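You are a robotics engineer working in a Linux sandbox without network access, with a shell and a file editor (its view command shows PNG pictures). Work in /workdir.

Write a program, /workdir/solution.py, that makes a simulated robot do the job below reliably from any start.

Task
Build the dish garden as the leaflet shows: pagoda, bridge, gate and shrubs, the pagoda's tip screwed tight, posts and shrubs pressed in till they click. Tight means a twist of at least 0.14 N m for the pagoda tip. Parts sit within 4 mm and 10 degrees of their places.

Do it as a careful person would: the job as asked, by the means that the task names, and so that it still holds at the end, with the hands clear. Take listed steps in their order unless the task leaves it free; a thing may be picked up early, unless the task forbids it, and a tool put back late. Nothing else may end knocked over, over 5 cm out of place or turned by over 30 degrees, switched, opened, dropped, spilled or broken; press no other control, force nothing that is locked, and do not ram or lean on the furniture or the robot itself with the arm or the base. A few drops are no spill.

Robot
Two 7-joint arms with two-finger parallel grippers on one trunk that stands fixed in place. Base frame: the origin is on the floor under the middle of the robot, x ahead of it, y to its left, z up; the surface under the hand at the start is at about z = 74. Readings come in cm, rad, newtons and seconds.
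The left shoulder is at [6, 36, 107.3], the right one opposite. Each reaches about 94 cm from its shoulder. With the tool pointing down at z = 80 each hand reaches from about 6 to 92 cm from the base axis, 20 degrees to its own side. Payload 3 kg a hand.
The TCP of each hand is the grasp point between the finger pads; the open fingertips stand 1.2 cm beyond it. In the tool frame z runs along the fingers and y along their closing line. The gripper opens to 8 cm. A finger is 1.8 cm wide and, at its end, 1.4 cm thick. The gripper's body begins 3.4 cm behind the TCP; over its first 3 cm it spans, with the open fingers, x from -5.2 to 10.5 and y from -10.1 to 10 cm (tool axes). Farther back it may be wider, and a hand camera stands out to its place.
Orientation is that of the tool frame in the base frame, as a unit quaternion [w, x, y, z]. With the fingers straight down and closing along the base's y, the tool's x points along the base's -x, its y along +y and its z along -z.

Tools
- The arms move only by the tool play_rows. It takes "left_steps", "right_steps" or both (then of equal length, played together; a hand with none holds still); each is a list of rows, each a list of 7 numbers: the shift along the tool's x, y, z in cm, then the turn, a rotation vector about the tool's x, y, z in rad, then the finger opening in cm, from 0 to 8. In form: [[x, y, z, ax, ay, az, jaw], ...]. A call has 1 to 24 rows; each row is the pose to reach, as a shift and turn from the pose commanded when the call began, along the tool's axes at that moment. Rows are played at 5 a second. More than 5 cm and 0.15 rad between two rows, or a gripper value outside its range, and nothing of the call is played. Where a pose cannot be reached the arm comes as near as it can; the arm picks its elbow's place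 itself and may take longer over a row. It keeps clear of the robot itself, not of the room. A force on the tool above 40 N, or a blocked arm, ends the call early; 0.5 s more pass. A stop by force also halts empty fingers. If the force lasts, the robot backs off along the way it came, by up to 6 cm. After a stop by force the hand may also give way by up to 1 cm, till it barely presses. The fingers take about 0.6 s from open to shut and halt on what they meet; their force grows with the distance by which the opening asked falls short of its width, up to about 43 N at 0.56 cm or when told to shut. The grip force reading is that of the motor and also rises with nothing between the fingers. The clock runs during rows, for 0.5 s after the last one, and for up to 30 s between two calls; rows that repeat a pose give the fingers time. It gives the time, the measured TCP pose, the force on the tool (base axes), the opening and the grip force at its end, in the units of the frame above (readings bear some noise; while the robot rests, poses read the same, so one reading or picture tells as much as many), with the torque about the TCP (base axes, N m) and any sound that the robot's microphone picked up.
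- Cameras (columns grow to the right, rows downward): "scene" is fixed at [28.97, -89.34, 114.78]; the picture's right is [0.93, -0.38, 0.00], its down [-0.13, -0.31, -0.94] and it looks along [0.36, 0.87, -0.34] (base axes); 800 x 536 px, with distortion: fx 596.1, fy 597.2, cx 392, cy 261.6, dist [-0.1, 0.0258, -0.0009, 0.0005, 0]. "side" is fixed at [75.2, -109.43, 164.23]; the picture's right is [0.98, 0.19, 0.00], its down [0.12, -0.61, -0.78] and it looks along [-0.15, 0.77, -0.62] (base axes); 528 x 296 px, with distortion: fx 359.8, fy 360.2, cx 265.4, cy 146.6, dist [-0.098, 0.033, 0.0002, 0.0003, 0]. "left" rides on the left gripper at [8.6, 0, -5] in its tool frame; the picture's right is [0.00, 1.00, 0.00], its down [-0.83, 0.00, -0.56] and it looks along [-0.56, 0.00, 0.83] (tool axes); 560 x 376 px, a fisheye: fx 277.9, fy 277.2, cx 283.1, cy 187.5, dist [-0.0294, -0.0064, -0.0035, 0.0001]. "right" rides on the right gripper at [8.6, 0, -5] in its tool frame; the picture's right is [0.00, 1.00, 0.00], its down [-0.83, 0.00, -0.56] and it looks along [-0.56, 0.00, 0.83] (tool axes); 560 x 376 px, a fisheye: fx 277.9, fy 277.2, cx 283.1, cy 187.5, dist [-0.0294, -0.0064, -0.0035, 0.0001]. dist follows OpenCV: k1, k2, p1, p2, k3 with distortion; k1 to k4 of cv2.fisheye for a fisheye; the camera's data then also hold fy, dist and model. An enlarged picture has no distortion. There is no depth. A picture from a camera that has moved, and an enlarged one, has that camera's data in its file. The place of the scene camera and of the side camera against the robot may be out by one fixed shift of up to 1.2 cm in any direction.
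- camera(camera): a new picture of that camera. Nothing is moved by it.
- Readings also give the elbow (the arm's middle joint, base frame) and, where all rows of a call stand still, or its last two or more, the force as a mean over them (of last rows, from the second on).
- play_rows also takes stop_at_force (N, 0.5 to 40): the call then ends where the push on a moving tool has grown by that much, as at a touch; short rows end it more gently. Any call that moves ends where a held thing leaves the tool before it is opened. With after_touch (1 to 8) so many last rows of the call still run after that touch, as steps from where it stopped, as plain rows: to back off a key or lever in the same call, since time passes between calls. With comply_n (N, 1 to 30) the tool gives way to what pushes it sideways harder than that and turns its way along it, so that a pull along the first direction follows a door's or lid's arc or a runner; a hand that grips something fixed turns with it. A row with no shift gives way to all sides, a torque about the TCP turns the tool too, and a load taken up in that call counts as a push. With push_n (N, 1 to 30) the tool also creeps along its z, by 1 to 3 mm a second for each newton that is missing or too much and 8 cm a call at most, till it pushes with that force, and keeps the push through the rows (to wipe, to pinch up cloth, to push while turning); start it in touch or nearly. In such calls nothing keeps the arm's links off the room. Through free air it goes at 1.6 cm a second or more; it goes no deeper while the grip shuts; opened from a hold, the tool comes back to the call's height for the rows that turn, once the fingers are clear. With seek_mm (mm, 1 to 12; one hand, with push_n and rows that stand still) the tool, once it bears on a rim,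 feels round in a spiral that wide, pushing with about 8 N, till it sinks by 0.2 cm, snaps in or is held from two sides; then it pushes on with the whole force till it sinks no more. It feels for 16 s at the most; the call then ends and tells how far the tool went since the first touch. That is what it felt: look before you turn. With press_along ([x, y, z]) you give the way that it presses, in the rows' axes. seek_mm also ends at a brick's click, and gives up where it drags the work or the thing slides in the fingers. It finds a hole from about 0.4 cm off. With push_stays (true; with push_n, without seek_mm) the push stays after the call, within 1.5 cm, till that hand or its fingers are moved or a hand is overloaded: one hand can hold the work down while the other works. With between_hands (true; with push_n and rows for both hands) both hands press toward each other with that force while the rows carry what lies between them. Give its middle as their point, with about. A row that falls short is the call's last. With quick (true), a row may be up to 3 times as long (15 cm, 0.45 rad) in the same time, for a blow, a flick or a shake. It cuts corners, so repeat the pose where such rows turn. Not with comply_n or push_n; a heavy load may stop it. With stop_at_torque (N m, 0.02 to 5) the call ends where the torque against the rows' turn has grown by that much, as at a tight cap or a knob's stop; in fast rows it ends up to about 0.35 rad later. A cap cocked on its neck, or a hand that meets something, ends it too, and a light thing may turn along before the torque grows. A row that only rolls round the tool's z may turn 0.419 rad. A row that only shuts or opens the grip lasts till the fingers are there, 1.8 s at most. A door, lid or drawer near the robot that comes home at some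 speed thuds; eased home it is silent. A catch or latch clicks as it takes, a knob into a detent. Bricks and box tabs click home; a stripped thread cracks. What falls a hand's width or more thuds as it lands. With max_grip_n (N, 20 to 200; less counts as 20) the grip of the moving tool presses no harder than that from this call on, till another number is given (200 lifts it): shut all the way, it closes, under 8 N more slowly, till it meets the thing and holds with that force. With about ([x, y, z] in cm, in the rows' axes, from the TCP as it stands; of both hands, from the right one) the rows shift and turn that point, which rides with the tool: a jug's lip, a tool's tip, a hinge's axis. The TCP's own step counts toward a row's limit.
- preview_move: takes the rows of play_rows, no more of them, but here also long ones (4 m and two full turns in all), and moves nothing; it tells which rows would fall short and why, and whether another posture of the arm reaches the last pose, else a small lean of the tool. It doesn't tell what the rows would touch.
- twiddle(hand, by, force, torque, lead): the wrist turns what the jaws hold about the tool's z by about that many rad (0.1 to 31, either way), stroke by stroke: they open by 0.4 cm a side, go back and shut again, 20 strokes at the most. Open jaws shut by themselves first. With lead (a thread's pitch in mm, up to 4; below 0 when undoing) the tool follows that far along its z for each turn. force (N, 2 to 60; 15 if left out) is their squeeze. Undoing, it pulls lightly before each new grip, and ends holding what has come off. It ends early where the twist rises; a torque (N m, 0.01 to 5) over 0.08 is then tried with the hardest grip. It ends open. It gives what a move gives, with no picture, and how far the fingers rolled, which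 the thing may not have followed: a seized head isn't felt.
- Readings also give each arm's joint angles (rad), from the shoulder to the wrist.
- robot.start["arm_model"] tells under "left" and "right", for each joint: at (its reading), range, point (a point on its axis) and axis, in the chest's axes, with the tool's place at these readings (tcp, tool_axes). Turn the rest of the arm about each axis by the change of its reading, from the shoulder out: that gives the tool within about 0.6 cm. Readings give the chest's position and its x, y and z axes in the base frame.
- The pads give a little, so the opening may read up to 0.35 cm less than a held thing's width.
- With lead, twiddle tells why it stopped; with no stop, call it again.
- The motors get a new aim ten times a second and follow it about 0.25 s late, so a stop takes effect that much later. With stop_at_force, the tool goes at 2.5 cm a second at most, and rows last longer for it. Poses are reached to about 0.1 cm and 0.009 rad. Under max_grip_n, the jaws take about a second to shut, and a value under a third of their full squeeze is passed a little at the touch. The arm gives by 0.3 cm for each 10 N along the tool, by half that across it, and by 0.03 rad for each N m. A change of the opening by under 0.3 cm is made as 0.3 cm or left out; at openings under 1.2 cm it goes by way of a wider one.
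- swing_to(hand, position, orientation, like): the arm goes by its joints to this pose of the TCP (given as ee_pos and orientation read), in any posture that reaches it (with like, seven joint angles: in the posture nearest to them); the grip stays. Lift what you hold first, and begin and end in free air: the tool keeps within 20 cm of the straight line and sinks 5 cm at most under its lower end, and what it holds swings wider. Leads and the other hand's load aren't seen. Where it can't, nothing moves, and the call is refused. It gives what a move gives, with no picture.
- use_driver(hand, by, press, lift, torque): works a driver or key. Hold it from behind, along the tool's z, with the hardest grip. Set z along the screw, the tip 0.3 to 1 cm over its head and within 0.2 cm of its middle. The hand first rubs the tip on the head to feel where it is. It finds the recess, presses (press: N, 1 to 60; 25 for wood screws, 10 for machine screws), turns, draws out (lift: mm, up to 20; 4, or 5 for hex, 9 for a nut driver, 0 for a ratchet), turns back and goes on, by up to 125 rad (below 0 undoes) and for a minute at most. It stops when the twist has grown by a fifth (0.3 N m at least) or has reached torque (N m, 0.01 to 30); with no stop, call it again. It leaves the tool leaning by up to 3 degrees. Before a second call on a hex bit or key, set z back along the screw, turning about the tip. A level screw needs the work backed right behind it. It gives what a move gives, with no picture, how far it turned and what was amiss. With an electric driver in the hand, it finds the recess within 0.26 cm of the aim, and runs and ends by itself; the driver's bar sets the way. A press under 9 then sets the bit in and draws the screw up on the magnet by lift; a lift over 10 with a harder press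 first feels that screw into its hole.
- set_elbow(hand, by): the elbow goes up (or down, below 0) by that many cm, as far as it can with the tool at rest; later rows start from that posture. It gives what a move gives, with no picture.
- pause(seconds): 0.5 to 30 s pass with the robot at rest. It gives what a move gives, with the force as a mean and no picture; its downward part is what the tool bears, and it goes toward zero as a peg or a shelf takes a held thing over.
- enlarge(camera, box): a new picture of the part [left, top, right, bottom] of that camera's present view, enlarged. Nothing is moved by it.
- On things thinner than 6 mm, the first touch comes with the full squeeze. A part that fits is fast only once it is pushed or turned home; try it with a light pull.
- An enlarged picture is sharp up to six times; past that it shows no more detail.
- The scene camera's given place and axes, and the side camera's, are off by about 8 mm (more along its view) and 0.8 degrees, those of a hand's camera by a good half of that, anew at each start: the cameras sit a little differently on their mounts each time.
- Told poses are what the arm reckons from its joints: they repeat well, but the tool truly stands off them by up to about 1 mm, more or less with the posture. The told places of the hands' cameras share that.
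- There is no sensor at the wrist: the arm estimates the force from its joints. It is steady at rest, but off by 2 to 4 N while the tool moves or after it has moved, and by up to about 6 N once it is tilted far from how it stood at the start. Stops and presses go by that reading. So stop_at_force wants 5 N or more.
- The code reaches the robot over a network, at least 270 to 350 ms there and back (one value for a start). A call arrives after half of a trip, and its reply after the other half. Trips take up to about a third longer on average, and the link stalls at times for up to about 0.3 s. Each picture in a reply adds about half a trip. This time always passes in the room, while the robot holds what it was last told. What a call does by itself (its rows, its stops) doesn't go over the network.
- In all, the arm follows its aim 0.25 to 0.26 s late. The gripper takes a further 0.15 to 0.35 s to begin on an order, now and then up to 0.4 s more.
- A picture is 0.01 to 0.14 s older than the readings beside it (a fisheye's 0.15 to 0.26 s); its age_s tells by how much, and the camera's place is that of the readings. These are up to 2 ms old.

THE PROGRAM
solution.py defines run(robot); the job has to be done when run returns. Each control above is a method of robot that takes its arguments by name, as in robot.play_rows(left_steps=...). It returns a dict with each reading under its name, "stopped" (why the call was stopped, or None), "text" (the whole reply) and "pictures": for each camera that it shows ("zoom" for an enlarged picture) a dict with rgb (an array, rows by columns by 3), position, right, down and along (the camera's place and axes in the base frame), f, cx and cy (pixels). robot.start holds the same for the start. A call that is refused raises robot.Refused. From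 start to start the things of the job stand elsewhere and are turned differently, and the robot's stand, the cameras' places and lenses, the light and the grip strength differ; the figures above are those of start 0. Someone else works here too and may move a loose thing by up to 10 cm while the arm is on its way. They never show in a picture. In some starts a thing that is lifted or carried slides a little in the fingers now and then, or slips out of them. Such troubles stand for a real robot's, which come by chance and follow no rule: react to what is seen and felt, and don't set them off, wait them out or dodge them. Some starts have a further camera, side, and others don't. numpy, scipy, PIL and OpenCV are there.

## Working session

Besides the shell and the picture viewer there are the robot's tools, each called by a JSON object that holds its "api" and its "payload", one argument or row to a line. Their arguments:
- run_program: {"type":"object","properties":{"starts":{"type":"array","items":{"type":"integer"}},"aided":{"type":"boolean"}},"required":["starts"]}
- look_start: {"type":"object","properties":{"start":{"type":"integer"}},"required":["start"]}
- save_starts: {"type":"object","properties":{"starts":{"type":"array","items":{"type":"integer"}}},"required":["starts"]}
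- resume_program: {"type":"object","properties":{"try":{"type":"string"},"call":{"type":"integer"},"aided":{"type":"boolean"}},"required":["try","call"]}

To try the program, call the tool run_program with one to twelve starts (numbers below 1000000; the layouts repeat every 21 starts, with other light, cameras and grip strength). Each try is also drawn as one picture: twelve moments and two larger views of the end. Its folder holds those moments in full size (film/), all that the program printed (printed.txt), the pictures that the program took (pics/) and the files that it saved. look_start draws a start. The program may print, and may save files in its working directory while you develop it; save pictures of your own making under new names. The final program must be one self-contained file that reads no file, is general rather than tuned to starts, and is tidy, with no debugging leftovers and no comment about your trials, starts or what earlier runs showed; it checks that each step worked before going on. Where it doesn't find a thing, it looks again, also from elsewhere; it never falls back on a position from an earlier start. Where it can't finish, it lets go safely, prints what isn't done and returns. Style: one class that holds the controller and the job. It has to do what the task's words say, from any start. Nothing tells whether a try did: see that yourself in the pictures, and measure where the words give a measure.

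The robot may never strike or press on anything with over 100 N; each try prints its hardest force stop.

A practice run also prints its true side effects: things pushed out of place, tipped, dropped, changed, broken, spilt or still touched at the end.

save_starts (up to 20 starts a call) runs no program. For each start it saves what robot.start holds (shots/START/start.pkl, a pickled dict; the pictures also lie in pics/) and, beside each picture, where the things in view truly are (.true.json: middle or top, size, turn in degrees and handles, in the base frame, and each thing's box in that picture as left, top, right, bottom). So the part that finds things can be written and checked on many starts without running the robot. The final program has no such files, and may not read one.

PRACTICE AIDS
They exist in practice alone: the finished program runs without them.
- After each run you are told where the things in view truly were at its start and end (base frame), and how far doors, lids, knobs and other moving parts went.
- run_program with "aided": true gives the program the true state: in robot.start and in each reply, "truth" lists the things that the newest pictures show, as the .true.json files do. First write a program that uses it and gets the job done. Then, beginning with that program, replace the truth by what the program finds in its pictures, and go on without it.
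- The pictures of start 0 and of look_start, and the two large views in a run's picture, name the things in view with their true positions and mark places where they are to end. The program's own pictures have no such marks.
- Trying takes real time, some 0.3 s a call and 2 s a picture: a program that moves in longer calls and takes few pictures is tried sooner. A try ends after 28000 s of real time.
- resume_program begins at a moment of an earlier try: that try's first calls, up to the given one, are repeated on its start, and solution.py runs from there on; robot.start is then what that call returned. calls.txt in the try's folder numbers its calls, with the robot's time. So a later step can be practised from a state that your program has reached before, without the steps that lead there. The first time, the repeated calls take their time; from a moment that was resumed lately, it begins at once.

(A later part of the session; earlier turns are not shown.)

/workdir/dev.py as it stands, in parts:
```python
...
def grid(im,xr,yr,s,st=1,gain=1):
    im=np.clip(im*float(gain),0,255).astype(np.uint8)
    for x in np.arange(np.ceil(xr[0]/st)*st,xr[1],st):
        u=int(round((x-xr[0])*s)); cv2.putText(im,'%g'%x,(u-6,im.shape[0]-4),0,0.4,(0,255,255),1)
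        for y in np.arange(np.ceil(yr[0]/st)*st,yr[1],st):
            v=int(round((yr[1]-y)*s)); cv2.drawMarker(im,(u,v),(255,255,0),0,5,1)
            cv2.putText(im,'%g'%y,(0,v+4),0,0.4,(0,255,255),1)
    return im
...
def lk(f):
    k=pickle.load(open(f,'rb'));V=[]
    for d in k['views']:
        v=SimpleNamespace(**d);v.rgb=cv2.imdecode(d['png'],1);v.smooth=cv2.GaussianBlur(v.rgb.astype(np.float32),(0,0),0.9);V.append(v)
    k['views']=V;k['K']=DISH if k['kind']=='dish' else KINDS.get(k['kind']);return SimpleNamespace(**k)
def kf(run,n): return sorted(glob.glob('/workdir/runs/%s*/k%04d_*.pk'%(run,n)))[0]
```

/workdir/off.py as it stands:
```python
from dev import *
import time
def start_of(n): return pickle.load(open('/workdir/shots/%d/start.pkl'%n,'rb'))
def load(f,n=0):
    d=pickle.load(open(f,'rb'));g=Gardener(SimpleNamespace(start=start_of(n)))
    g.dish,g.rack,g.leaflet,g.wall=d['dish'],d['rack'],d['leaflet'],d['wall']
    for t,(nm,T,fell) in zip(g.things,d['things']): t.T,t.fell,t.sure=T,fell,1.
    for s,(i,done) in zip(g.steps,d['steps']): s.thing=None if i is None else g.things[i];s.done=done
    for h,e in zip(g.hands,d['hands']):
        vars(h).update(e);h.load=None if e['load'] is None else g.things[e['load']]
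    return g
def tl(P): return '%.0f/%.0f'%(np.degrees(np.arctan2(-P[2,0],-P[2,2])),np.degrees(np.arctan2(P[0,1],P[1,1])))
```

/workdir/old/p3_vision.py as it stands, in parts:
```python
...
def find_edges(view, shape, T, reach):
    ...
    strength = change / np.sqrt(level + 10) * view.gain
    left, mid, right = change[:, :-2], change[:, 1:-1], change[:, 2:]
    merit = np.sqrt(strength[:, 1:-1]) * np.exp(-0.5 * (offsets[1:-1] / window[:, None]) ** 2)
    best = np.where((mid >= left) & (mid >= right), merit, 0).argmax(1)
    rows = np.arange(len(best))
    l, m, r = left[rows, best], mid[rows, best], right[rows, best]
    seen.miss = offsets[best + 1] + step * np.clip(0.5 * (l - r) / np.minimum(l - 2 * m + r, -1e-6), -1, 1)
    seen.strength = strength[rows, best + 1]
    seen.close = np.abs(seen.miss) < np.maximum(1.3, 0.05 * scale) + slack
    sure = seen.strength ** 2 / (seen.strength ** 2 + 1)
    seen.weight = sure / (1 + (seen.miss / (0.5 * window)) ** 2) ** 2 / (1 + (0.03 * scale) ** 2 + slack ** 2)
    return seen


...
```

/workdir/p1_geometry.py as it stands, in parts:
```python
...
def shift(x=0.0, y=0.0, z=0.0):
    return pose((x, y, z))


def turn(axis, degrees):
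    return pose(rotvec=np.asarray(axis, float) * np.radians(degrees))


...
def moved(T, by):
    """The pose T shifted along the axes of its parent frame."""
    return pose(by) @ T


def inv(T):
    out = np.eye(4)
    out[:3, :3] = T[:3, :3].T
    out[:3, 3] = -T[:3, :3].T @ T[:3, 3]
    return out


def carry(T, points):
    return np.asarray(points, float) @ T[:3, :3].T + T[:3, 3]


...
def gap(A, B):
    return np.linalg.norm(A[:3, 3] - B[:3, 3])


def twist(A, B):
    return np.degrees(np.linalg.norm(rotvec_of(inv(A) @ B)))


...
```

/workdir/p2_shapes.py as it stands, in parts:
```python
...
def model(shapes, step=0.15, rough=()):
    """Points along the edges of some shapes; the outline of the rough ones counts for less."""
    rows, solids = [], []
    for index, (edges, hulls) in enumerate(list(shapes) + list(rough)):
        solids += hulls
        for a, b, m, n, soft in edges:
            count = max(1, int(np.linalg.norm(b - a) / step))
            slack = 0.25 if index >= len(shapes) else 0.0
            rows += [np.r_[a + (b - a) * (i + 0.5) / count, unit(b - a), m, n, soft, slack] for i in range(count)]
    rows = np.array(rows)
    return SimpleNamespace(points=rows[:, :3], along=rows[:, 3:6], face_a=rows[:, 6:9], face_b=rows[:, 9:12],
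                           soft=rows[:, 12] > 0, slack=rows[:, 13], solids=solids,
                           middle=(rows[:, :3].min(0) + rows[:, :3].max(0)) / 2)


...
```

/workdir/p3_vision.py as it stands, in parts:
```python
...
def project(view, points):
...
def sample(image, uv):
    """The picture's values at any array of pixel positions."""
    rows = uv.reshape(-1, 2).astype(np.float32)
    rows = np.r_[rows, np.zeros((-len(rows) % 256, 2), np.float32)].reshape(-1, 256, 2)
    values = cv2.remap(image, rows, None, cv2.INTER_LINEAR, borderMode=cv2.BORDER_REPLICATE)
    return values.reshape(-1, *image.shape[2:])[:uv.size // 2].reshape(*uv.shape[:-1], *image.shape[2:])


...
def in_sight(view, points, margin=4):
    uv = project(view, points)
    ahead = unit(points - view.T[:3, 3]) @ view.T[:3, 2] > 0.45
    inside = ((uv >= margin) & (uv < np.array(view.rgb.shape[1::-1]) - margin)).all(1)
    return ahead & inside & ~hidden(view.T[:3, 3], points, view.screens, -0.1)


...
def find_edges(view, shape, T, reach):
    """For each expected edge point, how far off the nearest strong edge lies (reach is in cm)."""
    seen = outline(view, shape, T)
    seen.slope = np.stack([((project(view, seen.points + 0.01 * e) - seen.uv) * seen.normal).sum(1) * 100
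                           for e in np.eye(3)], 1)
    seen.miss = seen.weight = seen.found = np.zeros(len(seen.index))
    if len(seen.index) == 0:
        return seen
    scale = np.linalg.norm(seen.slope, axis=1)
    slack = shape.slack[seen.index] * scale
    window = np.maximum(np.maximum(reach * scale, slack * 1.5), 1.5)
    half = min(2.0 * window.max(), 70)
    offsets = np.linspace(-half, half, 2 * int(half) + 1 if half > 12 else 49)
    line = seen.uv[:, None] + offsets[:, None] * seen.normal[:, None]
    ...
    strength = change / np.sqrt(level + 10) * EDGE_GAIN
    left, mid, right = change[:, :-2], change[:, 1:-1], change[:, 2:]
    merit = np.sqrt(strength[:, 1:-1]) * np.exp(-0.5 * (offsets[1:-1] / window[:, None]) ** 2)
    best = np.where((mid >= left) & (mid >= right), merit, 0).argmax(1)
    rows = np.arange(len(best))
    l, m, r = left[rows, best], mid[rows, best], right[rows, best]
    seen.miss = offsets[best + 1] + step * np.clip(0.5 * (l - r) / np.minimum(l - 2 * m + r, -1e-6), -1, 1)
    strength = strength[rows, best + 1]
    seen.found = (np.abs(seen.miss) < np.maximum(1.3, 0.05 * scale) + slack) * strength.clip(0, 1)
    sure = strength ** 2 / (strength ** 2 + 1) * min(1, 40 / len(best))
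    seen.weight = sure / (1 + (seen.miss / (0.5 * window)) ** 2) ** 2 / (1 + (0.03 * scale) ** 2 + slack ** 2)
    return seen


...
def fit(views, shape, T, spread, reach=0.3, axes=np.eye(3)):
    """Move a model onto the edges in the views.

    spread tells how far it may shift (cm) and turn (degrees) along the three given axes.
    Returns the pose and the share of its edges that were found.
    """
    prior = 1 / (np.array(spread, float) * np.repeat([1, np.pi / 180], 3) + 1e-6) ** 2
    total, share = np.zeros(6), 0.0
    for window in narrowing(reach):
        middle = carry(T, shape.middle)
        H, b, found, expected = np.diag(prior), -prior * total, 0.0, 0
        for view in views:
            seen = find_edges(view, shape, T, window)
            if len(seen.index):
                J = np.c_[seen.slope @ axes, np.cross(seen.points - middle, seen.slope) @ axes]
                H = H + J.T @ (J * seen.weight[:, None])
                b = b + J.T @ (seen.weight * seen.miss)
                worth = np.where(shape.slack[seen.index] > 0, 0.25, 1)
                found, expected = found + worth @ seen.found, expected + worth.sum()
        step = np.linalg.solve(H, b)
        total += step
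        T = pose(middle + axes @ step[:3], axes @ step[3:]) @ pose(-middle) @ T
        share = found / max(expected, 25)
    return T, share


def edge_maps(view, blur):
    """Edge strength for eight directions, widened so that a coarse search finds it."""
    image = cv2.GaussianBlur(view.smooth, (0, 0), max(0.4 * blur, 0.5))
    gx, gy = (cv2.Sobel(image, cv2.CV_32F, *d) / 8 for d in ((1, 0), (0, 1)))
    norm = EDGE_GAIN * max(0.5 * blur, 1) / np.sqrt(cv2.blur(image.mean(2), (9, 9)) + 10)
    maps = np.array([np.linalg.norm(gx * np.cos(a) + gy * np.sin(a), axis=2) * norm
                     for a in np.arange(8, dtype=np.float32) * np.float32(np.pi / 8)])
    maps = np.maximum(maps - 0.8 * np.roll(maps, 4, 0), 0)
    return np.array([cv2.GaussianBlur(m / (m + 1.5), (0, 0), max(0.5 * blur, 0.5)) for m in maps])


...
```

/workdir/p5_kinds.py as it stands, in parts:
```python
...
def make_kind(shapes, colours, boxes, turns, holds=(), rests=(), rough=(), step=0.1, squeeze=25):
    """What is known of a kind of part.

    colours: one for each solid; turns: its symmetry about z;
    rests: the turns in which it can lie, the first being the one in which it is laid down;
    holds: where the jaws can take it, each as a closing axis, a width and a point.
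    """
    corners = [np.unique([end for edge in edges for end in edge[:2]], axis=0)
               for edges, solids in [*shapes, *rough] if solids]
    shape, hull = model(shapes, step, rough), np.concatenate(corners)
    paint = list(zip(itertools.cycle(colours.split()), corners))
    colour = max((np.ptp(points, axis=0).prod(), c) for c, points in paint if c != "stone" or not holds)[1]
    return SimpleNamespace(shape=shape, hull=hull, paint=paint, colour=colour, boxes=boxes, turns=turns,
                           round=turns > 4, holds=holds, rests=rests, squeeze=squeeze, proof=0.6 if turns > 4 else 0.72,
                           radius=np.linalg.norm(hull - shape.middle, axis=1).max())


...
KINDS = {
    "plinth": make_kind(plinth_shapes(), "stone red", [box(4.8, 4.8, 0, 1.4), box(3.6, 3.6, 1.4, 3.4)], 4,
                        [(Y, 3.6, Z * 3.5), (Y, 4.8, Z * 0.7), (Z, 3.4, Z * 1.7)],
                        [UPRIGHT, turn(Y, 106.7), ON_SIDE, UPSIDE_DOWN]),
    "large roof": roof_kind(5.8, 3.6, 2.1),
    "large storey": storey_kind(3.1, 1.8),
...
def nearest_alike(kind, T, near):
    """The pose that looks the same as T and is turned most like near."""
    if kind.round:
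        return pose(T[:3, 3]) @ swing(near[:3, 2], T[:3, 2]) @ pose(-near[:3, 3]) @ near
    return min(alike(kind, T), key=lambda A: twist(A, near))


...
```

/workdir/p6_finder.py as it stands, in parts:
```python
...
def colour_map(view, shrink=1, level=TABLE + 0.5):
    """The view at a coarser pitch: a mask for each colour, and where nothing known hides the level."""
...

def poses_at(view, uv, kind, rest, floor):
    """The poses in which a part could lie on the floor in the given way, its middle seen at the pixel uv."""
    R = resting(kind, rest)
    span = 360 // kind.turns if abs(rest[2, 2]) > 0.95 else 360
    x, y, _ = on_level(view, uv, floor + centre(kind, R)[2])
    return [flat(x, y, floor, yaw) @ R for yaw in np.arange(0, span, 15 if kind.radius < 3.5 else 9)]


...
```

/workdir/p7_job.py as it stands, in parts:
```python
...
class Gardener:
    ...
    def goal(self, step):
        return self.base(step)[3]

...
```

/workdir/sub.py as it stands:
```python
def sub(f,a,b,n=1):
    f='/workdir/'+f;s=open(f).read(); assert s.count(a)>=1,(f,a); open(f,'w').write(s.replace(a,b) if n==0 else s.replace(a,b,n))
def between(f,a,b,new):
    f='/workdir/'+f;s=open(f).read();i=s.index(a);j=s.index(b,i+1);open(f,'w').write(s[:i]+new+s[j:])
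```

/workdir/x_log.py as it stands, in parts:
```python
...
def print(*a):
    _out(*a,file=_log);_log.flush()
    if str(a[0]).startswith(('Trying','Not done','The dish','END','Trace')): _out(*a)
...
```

```bash
cd /workdir && cp -r p*.py x_log.py old/ && cat > /tmp/e1.py <<'E'
import sys;sys.path.insert(0,'/workdir')
from sub import *
f='p3_vision.py'
sub(f,"seen.miss = seen.weight = seen.found = np.zeros","seen.miss = seen.weight = seen.found = seen.sharp = np.zeros")
sub(f,"""    seen.found = (np.abs(seen.miss) < np.maximum(1.3, 0.05 * scale) + slack) * strength.clip(0, 1)
""","""    close = np.abs(seen.miss) < np.maximum(1.3, 0.05 * scale) + slack
    seen.found, seen.sharp = close * strength.clip(0, 1), close * strength ** 2 / (strength ** 2 + 4)
""")
sub(f,"""    spread tells how far it may shift (cm) and turn (degrees) along the three given axes.
    Returns""","""    spread tells how far it may shift (cm) and turn (degrees) along the three given axes. A small
    thing's size in a picture tells little, so each view may put it a bit nearer or farther.
    Returns""")
sub(f,"""                H = H + J.T @ (J * seen.weight[:, None])
                b = b + J.T @ (seen.weight * seen.miss)
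""","""                growth = seen.slope @ (middle - view.T[:3, 3]) * 0.05 / shape.radius
                shared = seen.weight * growth / np.sqrt(1 + seen.weight @ growth ** 2)
                H = H + J.T @ (J * seen.weight[:, None]) - np.outer(shared @ J, shared @ J)
                b = b + J.T @ (seen.weight * seen.miss) - (shared @ J) * (shared @ seen.miss)
""")
sub(f,"""def edge_maps(""",'''def sharpness(views, shape, T):
    """How strongly the views show a model's edges at T, from 0 to 1."""
    seen = [find_edges(view, shape, T, 0.04) for view in views]
    worth = [np.where(shape.slack[s.index] > 0, 0.25, 1) for s in seen]
    return np.mean([w @ s.sharp / max(w.sum(), 25) for s, w in zip(seen, worth)])


def evidence(views, shape, T):
    """How much more strongly the edges show at T than just beside it."""
    beside = 0.3 * np.array([(1, 1, 1), (1, -1, -1), (-1, 1, -1), (-1, -1, 1)])
    return sharpness(views, shape, T) - np.mean([sharpness(views, shape, moved(T, by)) for by in beside])


def best_fit(views, shape, guesses, *limits):
    """The sharpest of the fits from several guesses; the first guess is the likeliest."""
    fits = [fit(views, shape, T, *limits)[0] for T in guesses]
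    return fits[np.argmax([sharpness(views, shape, T) + 0.015 * (T is fits[0]) for T in fits])]


def edge_maps(''')
f='p2_shapes.py'
sub(f,"""    rows = np.array(rows)
""","""    rows = np.array(rows)
    middle = (rows[:, :3].min(0) + rows[:, :3].max(0)) / 2
""")
sub(f,"""solids=solids,
                           middle=(rows[:, :3].min(0) + rows[:, :3].max(0)) / 2)""","""solids=solids, middle=middle,
                           radius=np.linalg.norm(rows[:, :3] - middle, axis=1).max())""")
f='p5_kinds.py'
sub(f,"""    return SimpleNamespace(shape=shape, hull=hull,""","""    grid = np.stack(np.meshgrid(*np.linspace(hull.min(0) + 0.15, hull.max(0) - 0.15, 13).T), -1).reshape(-1, 3)
    core = grid[np.any([(grid @ s[:, :3].T < s[:, 3] - 0.06).all(1) for s in shape.solids], 0)]
    return SimpleNamespace(shape=shape, hull=hull, core=core,""")
sub(f,"radius=np.linalg.norm(hull - shape.middle, axis=1).max())","radius=shape.radius)")
f='p6_finder.py'
sub(f,"def poses_at(",'''def filled(view, kind, T):
    """The share of a part's visible body at T that has the part's colour."""
    points, masks = carry(T, kind.core), colour_map(view).masks
    mask = masks["red"] | masks["crimson"] if kind.colour in ("red", "crimson") else masks[kind.colour]
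    points = points[in_sight(view, points)]
    return sample(mask.astype(np.float32), project(view, points)).mean() if len(points) > 10 else 0.0


def poses_at(''')
E
python3 /tmp/e1.py; cat > t9.py <<'E'
from off import *
print({n:len(k.core) for n,k in KINDS.items()})
def guesses(kind,goal):
    return [goal]+[goal@shift(x)@turn(Y,a*np.sign(x))@shift(-x) for x in (-2.3,2.3) for a in (7,15) if kind.turns==2]
for r in sorted(glob.glob('runs/034*')):
  last=None
  for f in sorted(glob.glob(r+'/k*_check.pk')+glob.glob(r+'/k*_held.pk')):
    k=lk(f)
    if len(k.views)<2: continue
    if 'held' in f: last=k;continue
    t0=time.time()
    T=best_fit(k.views,k.K.shape,guesses(k.K,k.T0),(.3,.3,.3,4,4,4),.3);D=inv(k.T0)@T
    s='%s %-12s ev %.2f fill %.2f %.2f d %.2f %.0f'%(f[14:21],k.kind,evidence(k.views,k.K.shape,T),*[filled(v,k.K,T) for v in k.views],gap(T,k.T0),twist(T,nearest_alike(k.K,k.T0,T)))
    T=best_fit(last.views,k.K.shape,guesses(k.K,k.T0),(.3,.3,.3,4,4,4),.3)
    s+=' | neg ev %.2f fill %.2f %.2f d %.2f %.0f'%(evidence(last.views,k.K.shape,T),*[filled(v,k.K,T) for v in last.views],gap(T,k.T0),twist(T,nearest_alike(k.K,k.T0,T)))
    R=last.tool[:3,:3];sway=5 if k.K.round else .4
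    T=best_fit(last.views,k.K.shape,[moved(last.T0,R@d) for d in ((0,0,0),(.25,0,0),(-.25,0,0),(0,0,.25),(0,0,-.25))],(.2,.12,.2,sway,4,sway),.3,R)
    print(s,'| held ev %.2f'%evidence(last.views,k.K.shape,T),np.round((T-last.T)[:3,3],2),'%.1fs'%(time.time()-t0))
E
python3 t9.py
```

```text
{'plinth': 1412, 'large roof': 1532, 'large storey': 2197, 'medium roof': 1588, 'small storey': 2197, 'small roof': 1588, 'tip': 703, 'deck': 1729, 'railing': 816, 'red shrub': 606, 'green shrub': 606, 'post': 1299, 'lintel': 2197}
1/k0100 plinth       ev 0.56 fill 0.79 0.38 d 0.05 0 | neg ev 0.04 fill 0.38 0.00 d 0.11 1 | held ev 0.60 [-0.  0.  0.] 7.2s
1/k0122 large roof   ev 0.46 fill 0.70 0.86 d 0.03 0 | neg ev 0.04 fill 0.86 0.03 d 0.21 2 | held ev 0.60 [-0.    0.   -0.01] 5.9s
1/k0146 large storey ev 0.70 fill 1.00 0.75 d 0.25 0 | neg ev 0.02 fill 0.41 0.00 d 0.08 1 | held ev 0.66 [-0.  0. -0.] 5.6s
1/k0170 medium roof  ev 0.43 fill 0.78 0.80 d 0.06 0 | neg ev 0.04 fill 0.98 0.01 d 0.24 3 | held ev 0.59 [-0.   -0.02  0.  ] 5.7s
1/k0190 small storey ev 0.66 fill 1.00 0.69 d 0.05 1 | neg ev 0.03 fill 0.46 0.00 d 0.14 2 | held ev 0.61 [-0.    0.01 -0.  ] 5.5s
1/k0210 small roof   ev 0.48 fill 0.92 0.59 d 0.06 1 | neg ev 0.02 fill 0.07 0.05 d 0.13 2 | held ev 0.49 [ 0.    0.01 -0.  ] 5.6s
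1/k0241 tip          ev 0.52 fill 0.99 0.99 d 0.25 1 | neg ev 0.08 fill 0.17 0.15 d 0.26 2 | held ev 0.45 [-0.  0.  0.] 7.3s
1/k0259 deck         ev 0.51 fill 0.94 0.94 d 0.04 0 | neg ev 0.07 fill 0.93 0.41 d 0.66 15 | held ev 0.48 [-0.   -0.    0.01] 7.7s
1/k0279 railing      ev 0.34 fill 1.00 1.00 d 0.18 2 | neg ev 0.15 fill 1.00 0.27 d 0.18 6 | held ev 0.23 [-0.01 -0.04 -0.01] 4.9s
1/k0302 railing      ev 0.21 fill 1.00 0.90 d 0.38 9 | neg ev 0.31 fill 0.79 0.32 d 0.34 7 | held ev 0.27 [ 0.   -0.32  0.01] 4.7s
1/k0328 red shrub    ev 0.22 fill 0.96 0.97 d 0.05 0 | neg ev 0.11 fill 0.25 0.11 d 0.27 2 | held ev 0.45 [-0.01 -0.01 -0.  ] 6.4s
2/k0084 plinth       ev 0.52 fill 0.79 0.36 d 0.13 0 | neg ev 0.02 fill 0.38 0.00 d 0.20 1 | held ev 0.60 [ 0. -0. -0.] 6.4s
2/k0108 large roof   ev 0.40 fill 0.88 0.78 d 0.08 0 | neg ev 0.02 fill 0.95 0.09 d 0.04 2 | held ev 0.52 [-0. -0.  0.] 6.8s
2/k0133 large storey ev 0.63 fill 1.00 0.82 d 0.10 0 | neg ev 0.01 fill 0.43 0.00 d 0.08 1 | held ev 0.62 [ 0.01  0.   -0.  ] 6.0s
2/k0158 medium roof  ev 0.42 fill 0.94 0.68 d 0.07 0 | neg ev 0.04 fill 0.92 0.11 d 0.27 2 | held ev 0.52 [ 0. -0.  0.] 6.8s
2/k0181 small storey ev 0.63 fill 1.00 0.69 d 0.08 0 | neg ev 0.06 fill 0.50 0.00 d 0.23 2 | held ev 0.64 [-0. -0. -0.] 5.5s
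2/k0227 small roof   ev 0.50 fill 0.34 0.35 d 0.06 0 | neg ev -0.02 fill 0.05 0.03 d 0.06 1 | held ev 0.54 [ 0.   -0.03  0.  ] 7.0s
4/k0092 plinth       ev 0.57 fill 0.78 0.40 d 0.06 0 | neg ev 0.04 fill 0.41 0.00 d 0.17 2 | held ev 0.60 [ 0.02 -0.   -0.  ] 5.9s
4/k0115 large roof   ev 0.36 fill 0.97 0.84 d 0.05 0 | neg ev 0.04 fill 0.99 0.05 d 0.08 2 | held ev 0.47 [-0.  0. -0.] 5.9s
4/k0144 large storey ev 0.61 fill 1.00 0.77 d 0.12 0 | neg ev -0.01 fill 0.50 0.00 d 0.06 2 | held ev 0.58 [ 0. -0. -0.] 5.4s
4/k0164 medium roof  ev 0.34 fill 0.96 0.75 d 0.12 0 | neg ev -0.02 fill 0.96 0.10 d 0.05 1 | held ev 0.48 [ 0.  0. -0.] 6.0s
4/k0185 small storey ev 0.55 fill 0.97 0.71 d 0.08 1 | neg ev -0.01 fill 0.00 0.00 d 0.07 1 | held ev 0.53 [0.02 0.01 0.01] 5.3s
4/k0204 small roof   ev 0.42 fill 0.76 0.29 d 0.14 0 | neg ev 0.03 fill 0.21 0.02 d 0.20 2 | held ev 0.42 [-0.  0.  0.] 5.5s
6/k0098 plinth       ev 0.56 fill 0.79 0.37 d 0.06 0 | neg ev 0.05 fill 0.39 0.00 d 0.15 1 | held ev 0.59 [-0. -0. -0.] 5.8s
6/k0136 large roof   ev 0.37 fill 0.98 0.83 d 0.09 0 | neg ev 0.01 fill 0.95 0.07 d 0.07 1 | held ev 0.49 [ 0.    0.   -0.01] 5.7s
6/k0160 large storey ev 0.61 fill 1.00 0.75 d 0.17 0 | neg ev 0.05 fill 0.51 0.00 d 0.26 3 | held ev 0.62 [ 0. -0. -0.] 5.4s
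6/k0183 medium roof  ev 0.34 fill 0.97 0.76 d 0.14 0 | neg ev -0.03 fill 0.93 0.07 d 0.08 1 | held ev 0.47 [-0. -0. -0.] 6.0s
6/k0230 small storey ev 0.63 fill 0.98 0.71 d 0.04 0 | neg ev 0.01 fill 0.11 0.00 d 0.15 4 | held ev 0.63 [-0. -0.  0.] 5.3s
6/k0253 small roof   ev 0.40 fill 0.82 0.47 d 0.07 0 | neg ev 0.07 fill 0.47 0.01 d 0.15 3 | held ev 0.40 [0.01 0.   0.  ] 5.7s
6/k0286 tip          ev 0.45 fill 0.97 1.00 d 0.31 2 | neg ev 0.15 fill 0.52 0.14 d 0.16 5 | held ev 0.44 [ 0.   -0.01  0.  ] 6.3s
6/k0307 deck         ev 0.53 fill 0.95 0.96 d 0.10 0 | neg ev 0.08 fill 0.99 0.44 d 0.61 16 | held ev 0.50 [-0.01  0.01  0.  ] 7.4s
6/k0331 railing      ev 0.28 fill 0.22 1.00 d 0.23 2 | neg ev 0.22 fill 1.00 0.31 d 0.45 8 | held ev 0.29 [ 0.    0.02 -0.  ] 4.3s
```

```bash
cd /workdir && cat > /tmp/p.py <<'E'
import sys;sys.path.insert(0,'/workdir')
from off import *
import cProfile,pstats
k=lk(kf('034_start1',112));print([len(v.screens) for v in k.views],[v.rgb.shape for v in k.views],len(k.K.shape.points))
pr=cProfile.Profile();pr.enable()
for i in range(5): fit(k.views,k.K.shape,k.T,(.2,.12,.2,.4,4,.4),.3)
pr.disable();pstats.Stats(pr).sort_stats('tottime').print_stats(7)
E
python3 /tmp/p.py | grep -v "^$" | cut -c1-150
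```

```text
[27, 28] [(560, 560, 3), (560, 560, 3)] 776
         94666 function calls in 0.355 seconds
   Ordered by: internal time
   List reduced from 129 to 7 due to restriction <7>
   ncalls  tottime  percall  cumtime  percall filename:lineno(function)
     7400    0.144    0.000    0.144    0.000 {method 'reduce' of 'numpy.ufunc' objects}
      200    0.073    0.000    0.189    0.001 /workdir/p3_vision.py:25(hidden)
      100    0.029    0.000    0.341    0.003 /workdir/p3_vision.py:61(find_edges)
      300    0.017    0.000    0.017    0.000 {remap}
      400    0.016    0.000    0.039    0.000 /workdir/p3_vision.py:76(<genexpr>)
      100    0.007    0.000    0.218    0.002 /workdir/p3_vision.py:45(outline)
```

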